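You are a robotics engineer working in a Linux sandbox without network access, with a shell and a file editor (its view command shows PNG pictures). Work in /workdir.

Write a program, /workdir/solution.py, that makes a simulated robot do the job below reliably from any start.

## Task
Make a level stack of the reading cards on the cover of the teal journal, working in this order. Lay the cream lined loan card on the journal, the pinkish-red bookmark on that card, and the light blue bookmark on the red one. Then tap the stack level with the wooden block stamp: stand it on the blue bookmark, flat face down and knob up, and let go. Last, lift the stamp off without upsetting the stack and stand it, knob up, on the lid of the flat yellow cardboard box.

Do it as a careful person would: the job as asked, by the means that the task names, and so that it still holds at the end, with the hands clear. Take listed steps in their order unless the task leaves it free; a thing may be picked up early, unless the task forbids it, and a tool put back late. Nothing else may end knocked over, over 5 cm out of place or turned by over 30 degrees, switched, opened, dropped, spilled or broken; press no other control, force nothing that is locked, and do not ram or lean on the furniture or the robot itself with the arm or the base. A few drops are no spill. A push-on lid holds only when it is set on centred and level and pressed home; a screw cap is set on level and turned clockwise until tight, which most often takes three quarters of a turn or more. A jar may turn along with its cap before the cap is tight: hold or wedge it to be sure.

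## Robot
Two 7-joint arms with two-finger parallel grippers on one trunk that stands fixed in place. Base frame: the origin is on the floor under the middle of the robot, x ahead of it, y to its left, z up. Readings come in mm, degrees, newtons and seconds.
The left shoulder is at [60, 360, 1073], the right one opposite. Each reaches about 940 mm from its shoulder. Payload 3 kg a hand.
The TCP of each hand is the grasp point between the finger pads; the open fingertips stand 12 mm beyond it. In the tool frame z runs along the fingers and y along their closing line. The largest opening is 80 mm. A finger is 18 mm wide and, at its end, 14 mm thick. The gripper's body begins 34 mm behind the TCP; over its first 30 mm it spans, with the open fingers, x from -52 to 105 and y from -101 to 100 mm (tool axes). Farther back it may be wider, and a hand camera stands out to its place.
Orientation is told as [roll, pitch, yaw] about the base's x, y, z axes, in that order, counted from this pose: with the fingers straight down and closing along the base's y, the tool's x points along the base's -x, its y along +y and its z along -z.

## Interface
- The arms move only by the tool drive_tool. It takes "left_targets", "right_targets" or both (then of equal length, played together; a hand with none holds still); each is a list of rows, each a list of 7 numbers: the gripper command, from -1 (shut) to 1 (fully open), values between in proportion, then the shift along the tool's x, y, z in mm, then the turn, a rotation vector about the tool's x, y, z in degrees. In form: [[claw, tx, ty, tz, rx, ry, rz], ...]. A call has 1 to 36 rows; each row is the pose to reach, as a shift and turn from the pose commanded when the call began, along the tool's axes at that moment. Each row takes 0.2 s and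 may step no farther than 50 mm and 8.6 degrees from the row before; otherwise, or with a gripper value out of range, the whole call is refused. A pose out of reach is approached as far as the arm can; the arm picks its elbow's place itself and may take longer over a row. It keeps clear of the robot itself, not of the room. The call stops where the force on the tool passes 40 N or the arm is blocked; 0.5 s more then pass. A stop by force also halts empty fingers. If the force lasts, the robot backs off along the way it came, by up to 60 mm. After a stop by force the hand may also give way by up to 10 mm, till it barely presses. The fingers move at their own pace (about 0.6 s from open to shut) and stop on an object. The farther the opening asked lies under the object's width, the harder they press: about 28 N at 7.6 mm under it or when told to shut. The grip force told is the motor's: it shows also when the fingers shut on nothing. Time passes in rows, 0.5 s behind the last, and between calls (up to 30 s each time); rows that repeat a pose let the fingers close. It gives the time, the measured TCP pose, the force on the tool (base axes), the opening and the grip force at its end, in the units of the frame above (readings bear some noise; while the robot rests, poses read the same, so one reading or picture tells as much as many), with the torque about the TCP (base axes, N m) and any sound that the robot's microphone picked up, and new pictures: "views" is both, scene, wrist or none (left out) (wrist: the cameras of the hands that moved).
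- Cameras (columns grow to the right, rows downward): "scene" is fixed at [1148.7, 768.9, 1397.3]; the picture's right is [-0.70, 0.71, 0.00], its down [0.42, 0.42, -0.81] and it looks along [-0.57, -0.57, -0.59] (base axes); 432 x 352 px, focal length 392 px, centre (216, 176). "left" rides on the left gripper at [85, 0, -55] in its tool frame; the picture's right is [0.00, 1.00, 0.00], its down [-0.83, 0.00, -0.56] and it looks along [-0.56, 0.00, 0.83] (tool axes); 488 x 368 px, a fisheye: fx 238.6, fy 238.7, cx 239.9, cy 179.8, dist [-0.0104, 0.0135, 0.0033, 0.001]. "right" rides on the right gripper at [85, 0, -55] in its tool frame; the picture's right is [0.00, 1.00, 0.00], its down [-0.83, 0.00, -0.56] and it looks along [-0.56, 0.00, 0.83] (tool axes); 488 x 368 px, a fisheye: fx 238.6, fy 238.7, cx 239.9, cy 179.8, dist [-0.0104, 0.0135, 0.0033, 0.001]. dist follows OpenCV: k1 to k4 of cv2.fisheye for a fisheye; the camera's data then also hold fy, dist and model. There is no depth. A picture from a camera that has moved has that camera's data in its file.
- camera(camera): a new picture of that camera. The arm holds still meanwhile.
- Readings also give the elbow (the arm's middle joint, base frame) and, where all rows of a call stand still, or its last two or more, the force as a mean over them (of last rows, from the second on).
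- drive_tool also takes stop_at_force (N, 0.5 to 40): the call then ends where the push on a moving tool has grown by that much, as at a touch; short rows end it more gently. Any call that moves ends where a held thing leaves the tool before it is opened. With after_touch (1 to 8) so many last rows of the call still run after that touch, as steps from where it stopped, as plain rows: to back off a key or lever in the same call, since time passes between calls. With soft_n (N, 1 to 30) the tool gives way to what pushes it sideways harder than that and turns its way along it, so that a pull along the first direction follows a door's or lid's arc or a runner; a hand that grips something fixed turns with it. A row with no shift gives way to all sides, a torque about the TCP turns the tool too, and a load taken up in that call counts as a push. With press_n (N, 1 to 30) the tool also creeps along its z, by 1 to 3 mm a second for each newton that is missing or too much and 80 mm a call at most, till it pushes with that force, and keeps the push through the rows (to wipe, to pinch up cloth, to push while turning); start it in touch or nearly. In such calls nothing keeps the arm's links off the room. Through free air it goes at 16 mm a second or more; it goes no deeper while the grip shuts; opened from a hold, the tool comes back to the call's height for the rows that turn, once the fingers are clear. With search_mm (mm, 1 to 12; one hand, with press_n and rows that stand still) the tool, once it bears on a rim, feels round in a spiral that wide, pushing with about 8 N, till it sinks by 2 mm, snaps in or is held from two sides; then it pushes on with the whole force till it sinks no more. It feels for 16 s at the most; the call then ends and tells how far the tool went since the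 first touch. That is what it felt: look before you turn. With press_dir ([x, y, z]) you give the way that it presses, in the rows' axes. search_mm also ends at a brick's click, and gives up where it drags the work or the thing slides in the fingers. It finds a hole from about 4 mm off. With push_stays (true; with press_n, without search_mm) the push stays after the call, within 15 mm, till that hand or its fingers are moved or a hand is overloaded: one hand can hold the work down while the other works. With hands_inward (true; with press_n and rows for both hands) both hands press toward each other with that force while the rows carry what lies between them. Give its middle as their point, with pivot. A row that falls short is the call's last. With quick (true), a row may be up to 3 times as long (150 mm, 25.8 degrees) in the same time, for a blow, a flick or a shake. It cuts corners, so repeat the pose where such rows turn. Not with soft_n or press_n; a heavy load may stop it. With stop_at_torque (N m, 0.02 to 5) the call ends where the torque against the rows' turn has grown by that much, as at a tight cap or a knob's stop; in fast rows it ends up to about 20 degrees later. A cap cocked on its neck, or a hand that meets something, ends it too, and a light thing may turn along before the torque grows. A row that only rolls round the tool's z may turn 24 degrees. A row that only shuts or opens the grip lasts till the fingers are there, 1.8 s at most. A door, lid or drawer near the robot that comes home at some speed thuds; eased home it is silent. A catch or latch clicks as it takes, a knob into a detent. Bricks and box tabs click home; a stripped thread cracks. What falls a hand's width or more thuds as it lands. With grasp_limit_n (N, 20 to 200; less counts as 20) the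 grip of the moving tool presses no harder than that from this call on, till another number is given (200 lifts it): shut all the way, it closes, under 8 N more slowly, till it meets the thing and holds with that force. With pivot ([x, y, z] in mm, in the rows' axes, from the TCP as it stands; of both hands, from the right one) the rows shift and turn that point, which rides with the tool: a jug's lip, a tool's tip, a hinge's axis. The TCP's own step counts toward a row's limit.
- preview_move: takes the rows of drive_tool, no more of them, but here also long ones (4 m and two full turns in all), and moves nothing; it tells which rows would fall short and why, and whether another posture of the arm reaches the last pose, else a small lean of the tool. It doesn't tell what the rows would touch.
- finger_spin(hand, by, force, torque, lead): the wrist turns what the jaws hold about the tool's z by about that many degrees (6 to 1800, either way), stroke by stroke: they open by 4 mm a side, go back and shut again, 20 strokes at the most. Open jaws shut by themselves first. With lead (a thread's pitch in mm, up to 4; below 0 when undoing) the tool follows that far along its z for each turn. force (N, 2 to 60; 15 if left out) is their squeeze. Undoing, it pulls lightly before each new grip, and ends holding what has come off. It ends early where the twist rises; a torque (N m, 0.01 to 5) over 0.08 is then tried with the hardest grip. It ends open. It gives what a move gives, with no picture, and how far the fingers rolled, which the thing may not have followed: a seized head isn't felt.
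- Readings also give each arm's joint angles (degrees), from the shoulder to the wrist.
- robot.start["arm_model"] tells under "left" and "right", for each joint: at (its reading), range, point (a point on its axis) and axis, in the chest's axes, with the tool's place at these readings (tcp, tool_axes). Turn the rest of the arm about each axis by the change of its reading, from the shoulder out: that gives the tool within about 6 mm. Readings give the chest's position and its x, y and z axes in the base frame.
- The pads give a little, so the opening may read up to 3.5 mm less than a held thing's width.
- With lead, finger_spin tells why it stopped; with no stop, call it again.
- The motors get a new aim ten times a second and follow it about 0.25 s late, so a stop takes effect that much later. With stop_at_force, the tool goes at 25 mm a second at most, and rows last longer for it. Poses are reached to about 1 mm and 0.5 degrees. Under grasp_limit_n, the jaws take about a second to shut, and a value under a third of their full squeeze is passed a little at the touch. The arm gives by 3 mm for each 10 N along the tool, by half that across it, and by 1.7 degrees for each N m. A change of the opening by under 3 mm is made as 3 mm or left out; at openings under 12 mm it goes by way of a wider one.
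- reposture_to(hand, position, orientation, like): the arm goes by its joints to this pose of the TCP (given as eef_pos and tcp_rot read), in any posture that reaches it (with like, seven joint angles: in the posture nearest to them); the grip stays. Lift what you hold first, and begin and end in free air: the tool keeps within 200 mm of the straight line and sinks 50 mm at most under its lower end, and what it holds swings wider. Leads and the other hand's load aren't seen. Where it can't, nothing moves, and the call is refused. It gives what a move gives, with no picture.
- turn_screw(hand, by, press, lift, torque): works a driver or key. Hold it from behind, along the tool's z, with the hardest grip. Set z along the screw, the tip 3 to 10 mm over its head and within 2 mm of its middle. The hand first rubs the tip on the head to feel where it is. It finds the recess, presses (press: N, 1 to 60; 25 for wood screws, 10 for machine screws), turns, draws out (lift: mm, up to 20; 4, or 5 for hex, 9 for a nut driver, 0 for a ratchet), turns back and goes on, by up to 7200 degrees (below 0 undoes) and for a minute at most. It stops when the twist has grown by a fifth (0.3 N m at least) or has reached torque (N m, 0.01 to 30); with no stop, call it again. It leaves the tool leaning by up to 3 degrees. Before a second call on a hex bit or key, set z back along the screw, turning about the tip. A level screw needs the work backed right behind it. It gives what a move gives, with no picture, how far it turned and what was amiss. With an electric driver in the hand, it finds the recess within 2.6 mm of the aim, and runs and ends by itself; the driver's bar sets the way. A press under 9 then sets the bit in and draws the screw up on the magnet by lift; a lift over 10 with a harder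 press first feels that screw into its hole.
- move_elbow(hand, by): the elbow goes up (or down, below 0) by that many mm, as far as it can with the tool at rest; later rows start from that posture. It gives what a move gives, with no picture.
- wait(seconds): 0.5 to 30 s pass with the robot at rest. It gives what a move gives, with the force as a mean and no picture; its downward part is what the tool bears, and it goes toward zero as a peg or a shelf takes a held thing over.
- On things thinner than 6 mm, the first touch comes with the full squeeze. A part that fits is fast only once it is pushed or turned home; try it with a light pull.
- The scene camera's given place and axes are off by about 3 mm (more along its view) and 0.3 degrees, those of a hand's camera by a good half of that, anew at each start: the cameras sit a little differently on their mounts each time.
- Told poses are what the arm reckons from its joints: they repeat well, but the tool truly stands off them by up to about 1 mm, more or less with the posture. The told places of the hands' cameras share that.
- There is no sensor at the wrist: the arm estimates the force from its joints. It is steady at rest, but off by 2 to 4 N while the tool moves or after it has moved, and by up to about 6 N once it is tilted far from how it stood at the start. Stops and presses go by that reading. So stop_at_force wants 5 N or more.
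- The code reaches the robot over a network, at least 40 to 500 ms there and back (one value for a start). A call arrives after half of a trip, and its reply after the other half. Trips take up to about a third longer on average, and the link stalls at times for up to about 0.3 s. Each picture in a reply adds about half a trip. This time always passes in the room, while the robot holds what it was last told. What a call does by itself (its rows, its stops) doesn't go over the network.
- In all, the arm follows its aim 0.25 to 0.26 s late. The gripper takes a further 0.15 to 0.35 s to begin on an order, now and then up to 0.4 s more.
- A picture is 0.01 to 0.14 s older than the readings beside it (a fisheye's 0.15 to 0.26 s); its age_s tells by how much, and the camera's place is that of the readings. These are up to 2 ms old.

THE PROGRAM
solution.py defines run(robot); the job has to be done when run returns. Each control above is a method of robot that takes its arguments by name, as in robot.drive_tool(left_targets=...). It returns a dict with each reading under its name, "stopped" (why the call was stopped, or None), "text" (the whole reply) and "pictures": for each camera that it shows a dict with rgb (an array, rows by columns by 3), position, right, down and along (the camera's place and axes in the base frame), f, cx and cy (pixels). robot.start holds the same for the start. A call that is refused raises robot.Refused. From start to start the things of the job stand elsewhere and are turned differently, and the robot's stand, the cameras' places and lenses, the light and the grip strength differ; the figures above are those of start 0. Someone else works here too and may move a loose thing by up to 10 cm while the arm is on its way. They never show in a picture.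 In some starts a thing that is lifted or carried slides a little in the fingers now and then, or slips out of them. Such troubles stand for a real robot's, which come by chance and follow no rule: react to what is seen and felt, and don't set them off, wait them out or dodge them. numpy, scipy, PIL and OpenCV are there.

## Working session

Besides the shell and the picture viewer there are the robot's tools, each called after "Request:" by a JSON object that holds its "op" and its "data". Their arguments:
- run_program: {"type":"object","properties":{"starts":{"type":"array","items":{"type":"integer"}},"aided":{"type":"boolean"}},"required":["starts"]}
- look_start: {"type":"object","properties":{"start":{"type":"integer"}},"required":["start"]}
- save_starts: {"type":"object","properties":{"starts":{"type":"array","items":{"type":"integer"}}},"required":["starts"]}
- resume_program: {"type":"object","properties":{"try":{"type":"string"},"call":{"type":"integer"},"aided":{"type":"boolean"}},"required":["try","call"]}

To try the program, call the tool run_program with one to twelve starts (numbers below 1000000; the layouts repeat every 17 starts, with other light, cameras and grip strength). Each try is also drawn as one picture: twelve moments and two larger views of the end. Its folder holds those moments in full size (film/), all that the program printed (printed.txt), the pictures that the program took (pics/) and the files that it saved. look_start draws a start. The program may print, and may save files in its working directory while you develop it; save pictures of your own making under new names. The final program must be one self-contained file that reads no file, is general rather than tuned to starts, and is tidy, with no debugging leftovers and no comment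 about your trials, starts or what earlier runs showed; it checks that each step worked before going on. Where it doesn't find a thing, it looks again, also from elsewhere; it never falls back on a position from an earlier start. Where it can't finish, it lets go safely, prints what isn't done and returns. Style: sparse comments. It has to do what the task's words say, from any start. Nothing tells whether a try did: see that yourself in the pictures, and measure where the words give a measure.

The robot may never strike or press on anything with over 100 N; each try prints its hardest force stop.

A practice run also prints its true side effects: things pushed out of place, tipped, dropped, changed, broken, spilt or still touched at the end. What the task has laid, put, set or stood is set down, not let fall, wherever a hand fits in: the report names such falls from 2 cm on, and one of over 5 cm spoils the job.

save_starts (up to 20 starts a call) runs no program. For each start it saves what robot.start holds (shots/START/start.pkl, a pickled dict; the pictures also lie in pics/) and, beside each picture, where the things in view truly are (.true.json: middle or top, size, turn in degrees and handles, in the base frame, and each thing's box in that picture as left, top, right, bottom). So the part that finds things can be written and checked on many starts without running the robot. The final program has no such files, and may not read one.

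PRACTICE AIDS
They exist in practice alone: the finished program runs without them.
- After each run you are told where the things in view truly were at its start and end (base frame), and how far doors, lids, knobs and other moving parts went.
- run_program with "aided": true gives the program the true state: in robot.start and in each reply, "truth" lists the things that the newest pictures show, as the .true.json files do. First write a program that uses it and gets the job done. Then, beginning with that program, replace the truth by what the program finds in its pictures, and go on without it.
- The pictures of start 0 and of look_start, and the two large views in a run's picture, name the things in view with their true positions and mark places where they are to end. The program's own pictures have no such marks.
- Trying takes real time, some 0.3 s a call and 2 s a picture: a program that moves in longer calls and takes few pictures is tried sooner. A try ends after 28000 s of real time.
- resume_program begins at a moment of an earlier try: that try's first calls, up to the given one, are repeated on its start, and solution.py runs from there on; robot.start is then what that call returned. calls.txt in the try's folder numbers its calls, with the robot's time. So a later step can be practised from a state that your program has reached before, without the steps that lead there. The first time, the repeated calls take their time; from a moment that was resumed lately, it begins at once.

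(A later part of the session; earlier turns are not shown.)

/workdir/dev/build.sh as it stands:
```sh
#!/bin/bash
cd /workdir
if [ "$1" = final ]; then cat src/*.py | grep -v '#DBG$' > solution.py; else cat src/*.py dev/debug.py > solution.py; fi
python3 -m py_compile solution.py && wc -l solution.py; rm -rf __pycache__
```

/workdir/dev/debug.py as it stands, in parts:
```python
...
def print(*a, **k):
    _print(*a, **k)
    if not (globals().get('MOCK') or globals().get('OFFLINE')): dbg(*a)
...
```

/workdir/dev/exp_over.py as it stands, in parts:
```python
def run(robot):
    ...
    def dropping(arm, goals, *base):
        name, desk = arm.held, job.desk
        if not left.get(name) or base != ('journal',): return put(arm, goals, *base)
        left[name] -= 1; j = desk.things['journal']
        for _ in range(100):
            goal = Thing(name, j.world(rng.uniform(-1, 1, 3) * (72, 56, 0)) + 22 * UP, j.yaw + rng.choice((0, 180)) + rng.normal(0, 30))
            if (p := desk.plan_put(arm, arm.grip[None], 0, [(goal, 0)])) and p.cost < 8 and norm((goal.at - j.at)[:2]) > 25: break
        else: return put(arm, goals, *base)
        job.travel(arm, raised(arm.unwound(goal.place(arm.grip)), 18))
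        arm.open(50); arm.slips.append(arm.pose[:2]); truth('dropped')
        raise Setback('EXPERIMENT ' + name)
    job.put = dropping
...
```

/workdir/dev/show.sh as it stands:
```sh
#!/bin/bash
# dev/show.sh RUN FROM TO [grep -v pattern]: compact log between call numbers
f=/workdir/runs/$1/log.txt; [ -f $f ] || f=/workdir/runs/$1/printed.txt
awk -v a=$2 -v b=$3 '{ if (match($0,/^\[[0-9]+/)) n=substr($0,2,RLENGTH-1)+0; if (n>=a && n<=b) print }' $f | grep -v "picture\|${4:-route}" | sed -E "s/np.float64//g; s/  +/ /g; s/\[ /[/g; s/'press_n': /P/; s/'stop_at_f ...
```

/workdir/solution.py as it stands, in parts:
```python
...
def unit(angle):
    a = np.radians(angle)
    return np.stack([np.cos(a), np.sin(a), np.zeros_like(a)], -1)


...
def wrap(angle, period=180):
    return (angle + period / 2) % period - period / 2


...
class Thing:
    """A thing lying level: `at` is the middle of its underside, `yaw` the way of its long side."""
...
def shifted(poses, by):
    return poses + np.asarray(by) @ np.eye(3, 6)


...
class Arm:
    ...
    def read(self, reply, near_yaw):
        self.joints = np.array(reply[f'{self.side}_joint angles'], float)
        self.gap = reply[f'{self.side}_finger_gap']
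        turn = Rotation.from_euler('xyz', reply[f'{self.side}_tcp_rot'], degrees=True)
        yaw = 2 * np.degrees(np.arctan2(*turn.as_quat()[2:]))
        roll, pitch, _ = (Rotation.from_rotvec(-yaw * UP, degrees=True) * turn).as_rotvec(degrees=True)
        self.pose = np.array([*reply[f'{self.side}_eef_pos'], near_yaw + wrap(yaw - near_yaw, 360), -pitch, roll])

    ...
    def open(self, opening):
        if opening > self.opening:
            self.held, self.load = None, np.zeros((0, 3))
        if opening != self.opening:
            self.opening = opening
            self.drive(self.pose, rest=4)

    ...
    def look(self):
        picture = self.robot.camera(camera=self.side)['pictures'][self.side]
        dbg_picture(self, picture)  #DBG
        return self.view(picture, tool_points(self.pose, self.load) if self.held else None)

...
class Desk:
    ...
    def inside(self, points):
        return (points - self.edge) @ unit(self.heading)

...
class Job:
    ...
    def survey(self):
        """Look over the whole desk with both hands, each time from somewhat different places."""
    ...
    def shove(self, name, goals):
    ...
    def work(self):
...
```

```bash
cd /workdir; dev/show.sh 029_start130 26 100 | grep "plan card\|flat card 0.[89]\|flat card 1\|{P.*S20\|stopped in\|DONE\|Setback" | cut -c1-125 | uniq -w 16 | head -34; dev/show.sh 029_start130 0 300 | grep -B7 "beside the red" | cut -c1-125
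```

```text
[26] flat card 0.98 1 [569.4 502.9 760.1] 104.2 
[26] plan card left 1.2 [0 0 13 270 0 0] 80 [580 343 760] 17
[29] flat card 1.1 1 [569.5 504 760.1] 104.2 
[29] flat card 0.98 1 [569.5 504 760.1] 104.2 
[34] l 21 {P7, S20} [569.4 504.7 773.3 14.4 -0.1 -0.1] gap 80.1 F [0 0 -1] q [-11 29 -4 130 6 22 -6] stopped in row 1 (left h
[37] flat card 1.1 1 [569.4 504.2 760.1] 104.2 
[37] flat card 0.98 1 [569.4 504.2 760.1] 104.2 
[37] plan card left 5.7 [0 0 13 90 0 0] 80 [568 584 760] -11
[40] flat card 0.98 1 [562 509.4 760.1] 104.1 
[40] plan card left 4.5 [0 0 13 90 0 0] 80 [568 584 760] -11
[45] l 15 {P7, S20} [561.6 510 773.1 -165.6 -0.1 0 ] gap 80.1 F [0 0 -1] q [-38 30 18 130 -25 23 -165] stopped in row 2 (left
[48] flat card 1.08 1 [561.8 509.3 760.1] 104.2 
[48] flat card 0.96 1 [561.8 509.3 760.1] 104.2 
[48] plan card left 7.1 [0 0 13 270 0 0] 80 [580 350 760] 17
[51] flat card 1.01 1 [569.7 504 760.1] 104.3 
[51] flat card 0.98 1 [569.7 504 760.1] 104.3 
[51] plan card left 6.1 [0 0 13 270 0 0] 80 [580 350 760] 17
[56] l 21 {P7, S20} [575.7 424.4 773.3 -42.7 0.1 0.1] gap 79.6 F [-1 5 7] q [-16 29 7 132 -10 20 -42] 
[57] l 20 {P7, S20} [579.7 349.2 773.2 -94.7 -0.1 0 ] gap 79.9 F [0 4 7] q [-19 30 17 131 -24 22 -76] 
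[60] flat card 0.98 1 [585.1 360.8 760.1] 16 
[60] plan card left 1.5 [25 0 13 270 0 0] 20 [515 357 760] 16
[63] flat card 1.1 1 [586.4 360.4 760.1] 16.1 
[63] flat card 0.98 1 [586.4 360.4 760.1] 16.1 
[68] l 18 {P5, S20} [539.1 364 773.1 -74.3 -0.1 0.2] gap 19.6 F [2 2 6] q [-18 26 14 139 -21 17 -59] 
[71] flat card 1.09 1 [519 357 760.1] 15.5 
[71] flat card 0.97 1 [519 357 760.1] 15.5 
[92] flat card 0.91 1 [648.8 248.2 777.6] 15.8 
[92] DONE 1
[99] Setback: the fingers met something beside the red
[94] l 5 [599 33.5 842.7 -29.8 0.2 0 ] gap 51.7 F [0 3 -1] q [-2 38 36 108 -32 44 21] 
[95] flat red 1 0.99 [600 31 760.1] 151.2 
[95] flat red 0.88 0.99 [600 31 760.1] 151.2 
[96] l 1 [600.5 31.1 827.5 -28.7 0.2 -0 ] gap 51.7 F [-1 1 1] q [-1 40 34 107 -32 42 23] 
[97] l 10 {S6} [599.8 30.7 778.2 -28.8 -0.2 0.2] gap 51.7 F [-2 1 1] q [2 46 30 105 -35 39 25] 
[98] l 9 {S5} [600.1 31 775 -28.8 -0.2 0.3] gap 51.7 F [-2 0 1] q [3 46 30 105 -35 39 25] T5
[99] l 6 {S5} [599.6 30.5 775 -28.7 0 0.2] gap 51.7 F [-2 0 1] q [3 46 30 105 -36 38 25] T3
[99] Setback: the fingers met something beside the red
```

```bash
cd /workdir; cat > dev/exp_edge.py <<'EOF'

def run(robot):
    job = Job(robot)
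    rng = np.random.default_rng(int(np.asarray(robot.start['pictures']['left']['rgb']).sum()) % 100000)
    job.survey(); desk = job.desk
    yaw = desk.heading + 90 + rng.normal(0, 12)
    for depth in (75, 18.5, 6, 5):
        card = desk.things['card']
        if desk.inside(card.at) < 8: break
        goals = [(Thing('card', card.at + (depth - desk.inside(card.at)) * unit(desk.heading) + a * unit(desk.heading + 90), yaw if depth > 70 else card.yaw), abs(a) / 50) for a in (0, 40, -40, 80)]
        try: job.shove('card', goals)
        except (Setback, Surprise) as e: print('EXPERIMENT', repr(e))
    print('EXPERIMENT inside', desk.inside(desk.things['card'].at).round(1), 'slant', round(wrap(desk.things['card'].yaw - desk.heading)))
    global STEPS
    STEPS = STEPS[:1]
    job.work()
EOF
cat src/*.py dev/debug.py dev/exp_edge.py > solution.py
```

```text
(no output)
```

Request:
{"op": "run_program", "data": {"starts": [11,4,9,13], "aided": true}}

```text
start 11: the program ran to its end; ended at 293 s after 143 calls; force stops 1, the hardest at 42 N; side effects: none; picture: runs/030_start11/film.png
truly, at the start (base frame, mm): loan card middle [566.0, 507.0, 760.0], turned 104.0 degrees; hand-bound journal middle [645.0, 249.0, 769.0], turned 106.0 degrees; wooden bookmark middle [598.0, 36.0, 761.0], turned -29.0 degrees; wooden bookmark middle [578.0, -76.0, 761.0], turned 35.0 degrees; rubber stamp middle [761.0, 135.0, 796.0], turned -124.0 degrees; book plate box middle [708.0, -252.0, 771.0], turned 53.0 degrees; tag embosser lever middle [878.0, -138.0, 979.0], turned to -0.0 degrees (shut 0.0, open 70.0); leather tag middle [839.0, -236.0, 762.0], turned -87.0 degrees; tag embosser ram middle [893.0, -137.0, 824.0], slid to -0.0 (shut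 -1.0, open 30.0); press-on nail set middle [776.0, 357.0, 771.0], turned -87.0 degrees; badge press lever middle [898.0, 113.0, 1064.0], turned to -0.0 degrees (shut 0.0, open 70.0); badge middle [806.0, -12.0, 763.0], turned -87.0 degrees; press-on nail set middle [821.0, 359.0, 771.0], turned -83.0 degrees; press-on nail set middle [866.0, 362.0, 771.0], turned -79.0 degrees; leather tag middle [933.0, -230.0, 762.0], turned -82.0 degrees; badge middle [874.0, -8.0, 763.0], turned -78.0 degrees
truly, at the end (base frame, mm): loan card middle [646.0, 251.0, 778.0], turned -164.0 degrees; hand-bound journal middle [645.0, 249.0, 769.0], turned 106.0 degrees; wooden bookmark middle [598.0, 36.0, 761.0], turned -29.0 degrees; wooden bookmark middle [578.0, -76.0, 761.0], turned 35.0 degrees; rubber stamp middle [761.0, 135.0, 796.0], turned -124.0 degrees; book plate box middle [708.0, -252.0, 771.0], turned 53.0 degrees
truly, parts that move: tag embosser lever turns from 0 (shut) to 70 (open) degrees: -0 at the start, -0 to -0 on the way, -0 at the end; tag embosser ram slides from -1 (shut) to 30 (open) mm: -0 at the start, -0 to -0 on the way, -0 at the end; badge press lever turns from 0 (shut) to 70 (open) degrees: -0 at the start, -0 to -0 on the way, -0 at the end; book press hand wheel turns from 0 (shut) to 1080 (open) degrees: 0 at the start, 0 to 0 on the way, 0 at the end; book press platen slides from -1 (shut) to 40 (open) mm: 0 at the start, 0 to 0 on the way, 0 at the end; badge press ram slides from -1 (shut) to 34 (open) mm: -0 at the start, -0 to -0 on the way, -0 at the end; badge press die slide slides from 0 (shut) to 65 (open) mm: 0 at the start, 0 to 0 on the way, 0 at the end; nail lamp 60 second button slides from 0 (shut) to 3 (open) mm: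 -0 at the start, -0 to -0 on the way, -0 at the end
EXPERIMENT Setback('there is no way to handle the card')
EXPERIMENT Setback('there is no way to handle the card')
EXPERIMENT inside 25.0 slant -87

start 4: the program ran to its end; ended at 279 s after 136 calls; force stops 0; side effects: none; picture: runs/030_start4/film.png
truly, at the start (base frame, mm): loan card middle [728.0, 483.0, 760.0], turned -45.0 degrees; hand-bound journal middle [646.0, 172.0, 769.0], turned 177.0 degrees; wooden bookmark middle [745.0, 149.0, 761.0], turned 93.0 degrees; wooden bookmark middle [697.0, -178.0, 761.0], turned 116.0 degrees; rubber stamp middle [791.0, 144.0, 796.0], turned 175.0 degrees; book plate box middle [661.0, -404.0, 771.0], turned 92.0 degrees; press-on nail set middle [780.0, 299.0, 771.0], turned -87.0 degrees; press-on nail set middle [825.0, 301.0, 771.0], turned -83.0 degrees; tag embosser lever middle [885.0, -196.0, 979.0], turned to -0.0 degrees (shut 0.0, open 70.0); press-on nail set middle [870.0, 304.0, 771.0], turned -79.0 degrees; badge middle [812.0, -70.0, 763.0], turned -87.0 degrees; leather tag middle [846.0, -294.0, 762.0], turned -87.0 degrees; tag embosser ram middle [900.0, -195.0, 824.0], slid to -0.0 (shut -1.0, open 30.0); badge press lever middle [903.0, 56.0, 1064.0], turned to -0.0 degrees (shut 0.0, open 70.0)
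truly, at the end (base frame, mm): loan card middle [647.0, 172.0, 778.0], turned 87.0 degrees; hand-bound journal middle [646.0, 172.0, 769.0], turned 177.0 degrees; wooden bookmark middle [745.0, 149.0, 761.0], turned 93.0 degrees; wooden bookmark middle [697.0, -178.0, 761.0], turned 116.0 degrees; rubber stamp middle [791.0, 144.0, 796.0], turned 175.0 degrees; book plate box middle [661.0, -404.0, 771.0], turned 92.0 degrees
truly, parts that move: tag embosser lever turns from 0 (shut) to 70 (open) degrees: -0 at the start, -0 to -0 on the way, -0 at the end; tag embosser ram slides from -1 (shut) to 30 (open) mm: -0 at the start, -0 to -0 on the way, -0 at the end; badge press lever turns from 0 (shut) to 70 (open) degrees: -0 at the start, -0 to -0 on the way, -0 at the end; badge press ram slides from -1 (shut) to 34 (open) mm: -0 at the start, -0 to -0 on the way, -0 at the end; badge press die slide slides from 0 (shut) to 65 (open) mm: 0 at the start, 0 to 0 on the way, 0 at the end; nail lamp 60 second button slides from 0 (shut) to 3 (open) mm: -0 at the start, -0 to -0 on the way, -0 at the end; nail lamp 30 second button slides from 0 (shut) to 3 (open) mm: -0 at the start, -0 to -0 on the way, -0 at the end; nail lamp tray slides from 0 (shut) to 120 (open) mm: 0 at the start, 0 to 0 on the way, 0 at the end
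EXPERIMENT Setback('there is no way to handle the card')
EXPERIMENT Setback('there is no way to handle the card')
EXPERIMENT inside 24.3 slant 72

start 9: the program ran to its end; ended at 282 s after 134 calls; force stops 1, the hardest at 56 N; side effects: none; picture: runs/030_start9/film.png
truly, at the start (base frame, mm): loan card middle [711.0, 399.0, 760.0], turned 50.0 degrees; hand-bound journal middle [691.0, -30.0, 769.0], turned 154.0 degrees; wooden bookmark middle [579.0, -28.0, 761.0], turned 84.0 degrees; wooden bookmark middle [622.0, -214.0, 761.0], turned -148.0 degrees; rubber stamp middle [738.0, 307.0, 796.0], turned 178.0 degrees; book plate box middle [626.0, -469.0, 771.0], turned 14.0 degrees; tag embosser lever middle [894.0, -282.0, 979.0], turned to -0.0 degrees (shut 0.0, open 70.0); badge middle [835.0, -150.0, 763.0], turned -92.0 degrees; leather tag middle [846.0, -375.0, 762.0], turned -92.0 degrees; press-on nail set middle [838.0, 220.0, 771.0], turned -92.0 degrees; tag embosser ram middle [910.0, -283.0, 824.0], slid to -0.0 (shut -1.0, open 30.0)
truly, at the end (base frame, mm): loan card middle [689.0, -29.0, 778.0], turned 64.0 degrees; hand-bound journal middle [691.0, -30.0, 769.0], turned 154.0 degrees; wooden bookmark middle [579.0, -28.0, 761.0], turned 84.0 degrees; wooden bookmark middle [622.0, -214.0, 761.0], turned -148.0 degrees; rubber stamp middle [738.0, 307.0, 796.0], turned 178.0 degrees; book plate box middle [626.0, -469.0, 771.0], turned 14.0 degrees
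truly, parts that move: tag embosser lever turns from 0 (shut) to 70 (open) degrees: -0 at the start, -0 to -0 on the way, -0 at the end; tag embosser ram slides from -1 (shut) to 30 (open) mm: -0 at the start, -0 to -0 on the way, -0 at the end; badge press lever turns from 0 (shut) to 70 (open) degrees: -0 at the start, -0 to -0 on the way, -0 at the end; badge press ram slides from -1 (shut) to 34 (open) mm: -0 at the start, -0 to -0 on the way, -0 at the end; badge press die slide slides from 0 (shut) to 65 (open) mm: 0 at the start, 0 to 0 on the way, 0 at the end; nail lamp 60 second button slides from 0 (shut) to 3 (open) mm: -0 at the start, -0 to -0 on the way, -0 at the end; nail lamp 30 second button slides from 0 (shut) to 3 (open) mm: -0 at the start, -0 to -0 on the way, -0 at the end; nail lamp tray slides from 0 (shut) to 120 (open) mm: 0 at the start, 0 to 0 on the way, 0 at the end
EXPERIMENT Setback('there is no way to handle the card')
EXPERIMENT Setback('there is no way to handle the card')
EXPERIMENT inside 26.1 slant 85

start 13: the program ran to its end; ended at 295 s after 140 calls; force stops 1, the hardest at 46 N; side effects: none; picture: runs/030_start13/film.png
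truly, at the start (base frame, mm): loan card middle [530.0, 473.0, 760.0], turned 144.0 degrees; hand-bound journal middle [615.0, 194.0, 769.0], turned -172.0 degrees; wooden bookmark middle [594.0, -6.0, 761.0], turned 93.0 degrees; wooden bookmark middle [750.0, -124.0, 761.0], turned -172.0 degrees; rubber stamp middle [678.0, 68.0, 796.0], turned -174.0 degrees; book plate box middle [612.0, -250.0, 771.0], turned 172.0 degrees; tag embosser lever middle [891.0, -133.0, 979.0], turned to -0.0 degrees (shut 0.0, open 70.0); press-on nail set middle [760.0, 355.0, 771.0], turned -83.0 degrees; tag embosser ram middle [907.0, -131.0, 824.0], slid to -0.0 (shut -1.0, open 30.0); leather tag middle [858.0, -232.0, 762.0], turned -83.0 degrees; badge middle [812.0, -11.0, 763.0], turned -83.0 degrees; press-on nail set middle [805.0, 361.0, 771.0], turned -79.0 degrees; badge press lever middle [896.0, 119.0, 1064.0], turned to -0.0 degrees (shut 0.0, open 70.0); press-on nail set middle [849.0, 366.0, 771.0], turned -75.0 degrees; badge middle [880.0, -3.0, 763.0], turned -74.0 degrees; leather tag middle [952.0, -221.0, 762.0], turned -78.0 degrees
truly, at the end (base frame, mm): loan card middle [617.0, 182.0, 778.0], turned 98.0 degrees; hand-bound journal middle [615.0, 194.0, 769.0], turned -172.0 degrees; wooden bookmark middle [594.0, -6.0, 761.0], turned 93.0 degrees; wooden bookmark middle [750.0, -124.0, 761.0], turned -172.0 degrees; rubber stamp middle [678.0, 68.0, 796.0], turned -174.0 degrees; book plate box middle [612.0, -250.0, 771.0], turned 172.0 degrees
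truly, parts that move: tag embosser lever turns from 0 (shut) to 70 (open) degrees: -0 at the start, -0 to -0 on the way, -0 at the end; tag embosser ram slides from -1 (shut) to 30 (open) mm: -0 at the start, -0 to -0 on the way, -0 at the end; badge press lever turns from 0 (shut) to 70 (open) degrees: -0 at the start, -0 to -0 on the way, -0 at the end; badge press ram slides from -1 (shut) to 34 (open) mm: -0 at the start, -0 to -0 on the way, -0 at the end; badge press die slide slides from 0 (shut) to 65 (open) mm: 0 at the start, 0 to 0 on the way, 0 at the end; nail lamp 60 second button slides from 0 (shut) to 3 (open) mm: -0 at the start, -0 to -0 on the way, -0 at the end; nail lamp 30 second button slides from 0 (shut) to 3 (open) mm: -0 at the start, -0 to -0 on the way, -0 at the end; book press hand wheel turns from 0 (shut) to 1080 (open) degrees: 0 at the start, 0 to 0 on the way, 0 at the end
EXPERIMENT Setback('there is no way to handle the card')
EXPERIMENT Setback('there is no way to handle the card')
EXPERIMENT inside 28.5 slant -73
```

```bash
cd /workdir; python - <<'EOF'
s=open('dev/exp_edge.py').read()
s=s.replace("    for depth in (75, 18.5, 6, 5):","""    plain = desk.shoving_grips
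    def wide(thing, goal, opening):
        g, c = plain(thing, goal, opening)
        return np.vstack([shifted(g, (0, y, 0)) for y in (0, -20, 20)]), np.hstack([c, c + 9, c + 9])
    desk.shoving_grips = wide
    for depth in (75, 3):""").replace("    global STEPS","    del desk.shoving_grips\n    global STEPS")
open('dev/exp_edge.py','w').write(s)
EOF
cat src/*.py dev/debug.py dev/exp_edge.py > solution.py
```

```text
(no output)
```

Request:
{"op": "run_program", "data": {"starts": [11,9,14], "aided": true}}

```text
start 11: the program ran to its end; ended at 270 s after 123 calls; force stops 1, the hardest at 50 N; side effects: none; picture: runs/031_start11/film.png
truly, at the start (base frame, mm): loan card middle [566.0, 507.0, 760.0], turned 104.0 degrees; hand-bound journal middle [645.0, 249.0, 769.0], turned 106.0 degrees; wooden bookmark middle [598.0, 36.0, 761.0], turned -29.0 degrees; wooden bookmark middle [578.0, -76.0, 761.0], turned 35.0 degrees; rubber stamp middle [761.0, 135.0, 796.0], turned -124.0 degrees; book plate box middle [708.0, -252.0, 771.0], turned 53.0 degrees; tag embosser lever middle [878.0, -138.0, 979.0], turned to -0.0 degrees (shut 0.0, open 70.0); leather tag middle [839.0, -236.0, 762.0], turned -87.0 degrees; tag embosser ram middle [893.0, -137.0, 824.0], slid to -0.0 (shut -1.0, open 30.0); press-on nail set middle [776.0, 357.0, 771.0], turned -87.0 degrees; badge press lever middle [898.0, 113.0, 1064.0], turned to -0.0 degrees (shut 0.0, open 70.0); badge middle [806.0, -12.0, 763.0], turned -87.0 degrees; press-on nail set middle [821.0, 359.0, 771.0], turned -83.0 degrees; press-on nail set middle [866.0, 362.0, 771.0], turned -79.0 degrees; leather tag middle [933.0, -230.0, 762.0], turned -82.0 degrees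; badge middle [874.0, -8.0, 763.0], turned -78.0 degrees
truly, at the end (base frame, mm): loan card middle [648.0, 248.0, 778.0], turned 15.0 degrees; hand-bound journal middle [645.0, 249.0, 769.0], turned 106.0 degrees; wooden bookmark middle [598.0, 36.0, 761.0], turned -29.0 degrees; wooden bookmark middle [578.0, -76.0, 761.0], turned 35.0 degrees; rubber stamp middle [761.0, 135.0, 796.0], turned -124.0 degrees; book plate box middle [708.0, -252.0, 771.0], turned 53.0 degrees
truly, parts that move: tag embosser lever turns from 0 (shut) to 70 (open) degrees: -0 at the start, -0 to -0 on the way, -0 at the end; tag embosser ram slides from -1 (shut) to 30 (open) mm: -0 at the start, -0 to -0 on the way, -0 at the end; badge press lever turns from 0 (shut) to 70 (open) degrees: -0 at the start, -0 to -0 on the way, -0 at the end; book press hand wheel turns from 0 (shut) to 1080 (open) degrees: 0 at the start, 0 to 0 on the way, 0 at the end; book press platen slides from -1 (shut) to 40 (open) mm: 0 at the start, 0 to 0 on the way, 0 at the end; badge press ram slides from -1 (shut) to 34 (open) mm: -0 at the start, -0 to -0 on the way, -0 at the end; badge press die slide slides from 0 (shut) to 65 (open) mm: 0 at the start, 0 to 0 on the way, 0 at the end; nail lamp 60 second button slides from 0 (shut) to 3 (open) mm: -0 at the start, -0 to -0 on the way, -0 at the end
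EXPERIMENT inside 8.9 slant -85

start 9: the program ran to its end; ended at 277 s after 132 calls; force stops 0; side effects: none; picture: runs/031_start9/film.png
truly, at the start (base frame, mm): loan card middle [711.0, 399.0, 760.0], turned 50.0 degrees; hand-bound journal middle [691.0, -30.0, 769.0], turned 154.0 degrees; wooden bookmark middle [579.0, -28.0, 761.0], turned 84.0 degrees; wooden bookmark middle [622.0, -214.0, 761.0], turned -148.0 degrees; rubber stamp middle [738.0, 307.0, 796.0], turned 178.0 degrees; book plate box middle [626.0, -469.0, 771.0], turned 14.0 degrees; tag embosser lever middle [894.0, -282.0, 979.0], turned to -0.0 degrees (shut 0.0, open 70.0); badge middle [835.0, -150.0, 763.0], turned -92.0 degrees; leather tag middle [846.0, -375.0, 762.0], turned -92.0 degrees; press-on nail set middle [838.0, 220.0, 771.0], turned -92.0 degrees; tag embosser ram middle [910.0, -283.0, 824.0], slid to -0.0 (shut -1.0, open 30.0)
truly, at the end (base frame, mm): loan card middle [689.0, -27.0, 778.0], turned 64.0 degrees; hand-bound journal middle [691.0, -30.0, 769.0], turned 154.0 degrees; wooden bookmark middle [579.0, -28.0, 761.0], turned 84.0 degrees; wooden bookmark middle [622.0, -214.0, 761.0], turned -148.0 degrees; rubber stamp middle [738.0, 307.0, 796.0], turned 178.0 degrees; book plate box middle [626.0, -469.0, 771.0], turned 14.0 degrees
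truly, parts that move: tag embosser lever turns from 0 (shut) to 70 (open) degrees: -0 at the start, -0 to -0 on the way, -0 at the end; tag embosser ram slides from -1 (shut) to 30 (open) mm: -0 at the start, -0 to -0 on the way, -0 at the end; badge press lever turns from 0 (shut) to 70 (open) degrees: -0 at the start, -0 to -0 on the way, -0 at the end; badge press ram slides from -1 (shut) to 34 (open) mm: -0 at the start, -0 to -0 on the way, -0 at the end; badge press die slide slides from 0 (shut) to 65 (open) mm: 0 at the start, 0 to 0 on the way, 0 at the end; nail lamp 60 second button slides from 0 (shut) to 3 (open) mm: -0 at the start, -0 to -0 on the way, -0 at the end; nail lamp 30 second button slides from 0 (shut) to 3 (open) mm: -0 at the start, -0 to -0 on the way, -0 at the end; nail lamp tray slides from 0 (shut) to 120 (open) mm: 0 at the start, 0 to 0 on the way, 0 at the end
EXPERIMENT inside 24.3 slant 88

start 14: the program ran to its end; ended at 299 s after 156 calls; force stops 0; side effects: none; picture: runs/031_start14/film.png
truly, at the start (base frame, mm): loan card middle [762.0, 467.0, 760.0], turned 103.0 degrees; hand-bound journal middle [652.0, 279.0, 769.0], turned 136.0 degrees; wooden bookmark middle [789.0, 65.0, 761.0], turned 107.0 degrees; wooden bookmark middle [627.0, -81.0, 761.0], turned -94.0 degrees; rubber stamp middle [836.0, 192.0, 796.0], turned 113.0 degrees; book plate box middle [717.0, -75.0, 771.0], turned -179.0 degrees; badge middle [832.0, -82.0, 763.0], turned -88.0 degrees; tag embosser lever middle [901.0, -210.0, 979.0], turned to -0.0 degrees (shut 0.0, open 70.0); badge press lever middle [926.0, 41.0, 1064.0], turned to -0.0 degrees (shut 0.0, open 70.0); tag embosser ram middle [917.0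, -209.0, 824.0], slid to -0.0 (shut -1.0, open 30.0); badge middle [900.0, -80.0, 763.0], turned -79.0 degrees; press-on nail set middle [809.0, 287.0, 771.0], turned -88.0 degrees; leather tag middle [860.0, -306.0, 762.0], turned -88.0 degrees
truly, at the end (base frame, mm): loan card middle [650.0, 283.0, 778.0], turned 52.0 degrees; hand-bound journal middle [652.0, 279.0, 769.0], turned 136.0 degrees; wooden bookmark middle [789.0, 65.0, 761.0], turned 107.0 degrees; wooden bookmark middle [627.0, -81.0, 761.0], turned -94.0 degrees; rubber stamp middle [836.0, 192.0, 796.0], turned 113.0 degrees; book plate box middle [717.0, -75.0, 771.0], turned -179.0 degrees
truly, parts that move: tag embosser lever turns from 0 (shut) to 70 (open) degrees: -0 at the start, -0 to -0 on the way, -0 at the end; badge press lever turns from 0 (shut) to 70 (open) degrees: -0 at the start, -0 to -0 on the way, -0 at the end; tag embosser ram slides from -1 (shut) to 30 (open) mm: -0 at the start, -0 to -0 on the way, -0 at the end; badge press ram slides from -1 (shut) to 34 (open) mm: -0 at the start, -0 to -0 on the way, -0 at the end; badge press die slide slides from 0 (shut) to 65 (open) mm: 0 at the start, 0 to 0 on the way, 0 at the end; nail lamp 60 second button slides from 0 (shut) to 3 (open) mm: -0 at the start, -0 to -0 on the way, -0 at the end; nail lamp 30 second button slides from 0 (shut) to 3 (open) mm: -0 at the start, -0 to -0 on the way, -0 at the end; nail lamp tray slides from 0 (shut) to 120 (open) mm: 0 at the start, 0 to 0 on the way, 0 at the end
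EXPERIMENT inside 6.7 slant 80
```

```bash
cd /workdir && diff -r src /tmp/src_029 -x __pycache__ ; dev/build.sh final; grep -c "dbg\|DBG" solution.py; wc -l solution.py; python -c "import ast;ast.parse(open('solution.py').read());print('ok')"; grep -n "open(\|pickle\|truth\|imwrite\|\.save" solution.py; cat dev/taps.py
```

```text
1723 solution.py
0
1723 solution.py
ok
739:    def open(self, opening):
748:        self.open(0)
1324:            arm.open(WIDE)
1378:        arm.open(20)
1414:            plan.arm.open(plan.opening)
1429:        arm.open(plan.opening)
1495:        arm.open(OPENING[goal.name])
1593:        arm.open(30)
1621:            arm.open(opening)
1684:        arm.open(max(arm.opening, 60))
__name__='x'
exec(open('/workdir/dev/lib.py').read()); import json
dbg=lambda *a:0
blue={112:(616,174),113:(645,241),114:(696,104),115:(613,197),116:(652,283),117:(647,195),118:(646,252),119:(668,193),120:(595,61),121:(586,34),122:(683,-45),123:(638,166)}
S=Image.new('RGB',(4*366,3*276))
for k,(n,at) in enumerate(blue.items()):
    best=(0,None,None); ball=np.array([*at,844.])
    for f in sorted(glob.glob(f'/workdir/runs/027_start{n}/pics/*t.json'))[-45:]:
        p=json.load(open(f)); p['rgb']=np.asarray(Image.open(f[:-4]+'png').convert('RGB'))
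        if not 125<norm(np.array(p['position'])-ball)<190: continue
        s,q=find_stamp([View(p)],ground(*square(ball,14),844,2).reshape(-1,3))
        if s>best[0]: best=(s,f,q)
    print(n,round(best[0],2),best[1][-14:],'off the middle of the blue one by',norm(best[2][:2]-at).round(1))
    S.paste(Image.open(best[1][:-4]+'png').resize((366,276)),(366*(k%4),276*(k//4)))
S.save('/workdir/dev/o.png')
```

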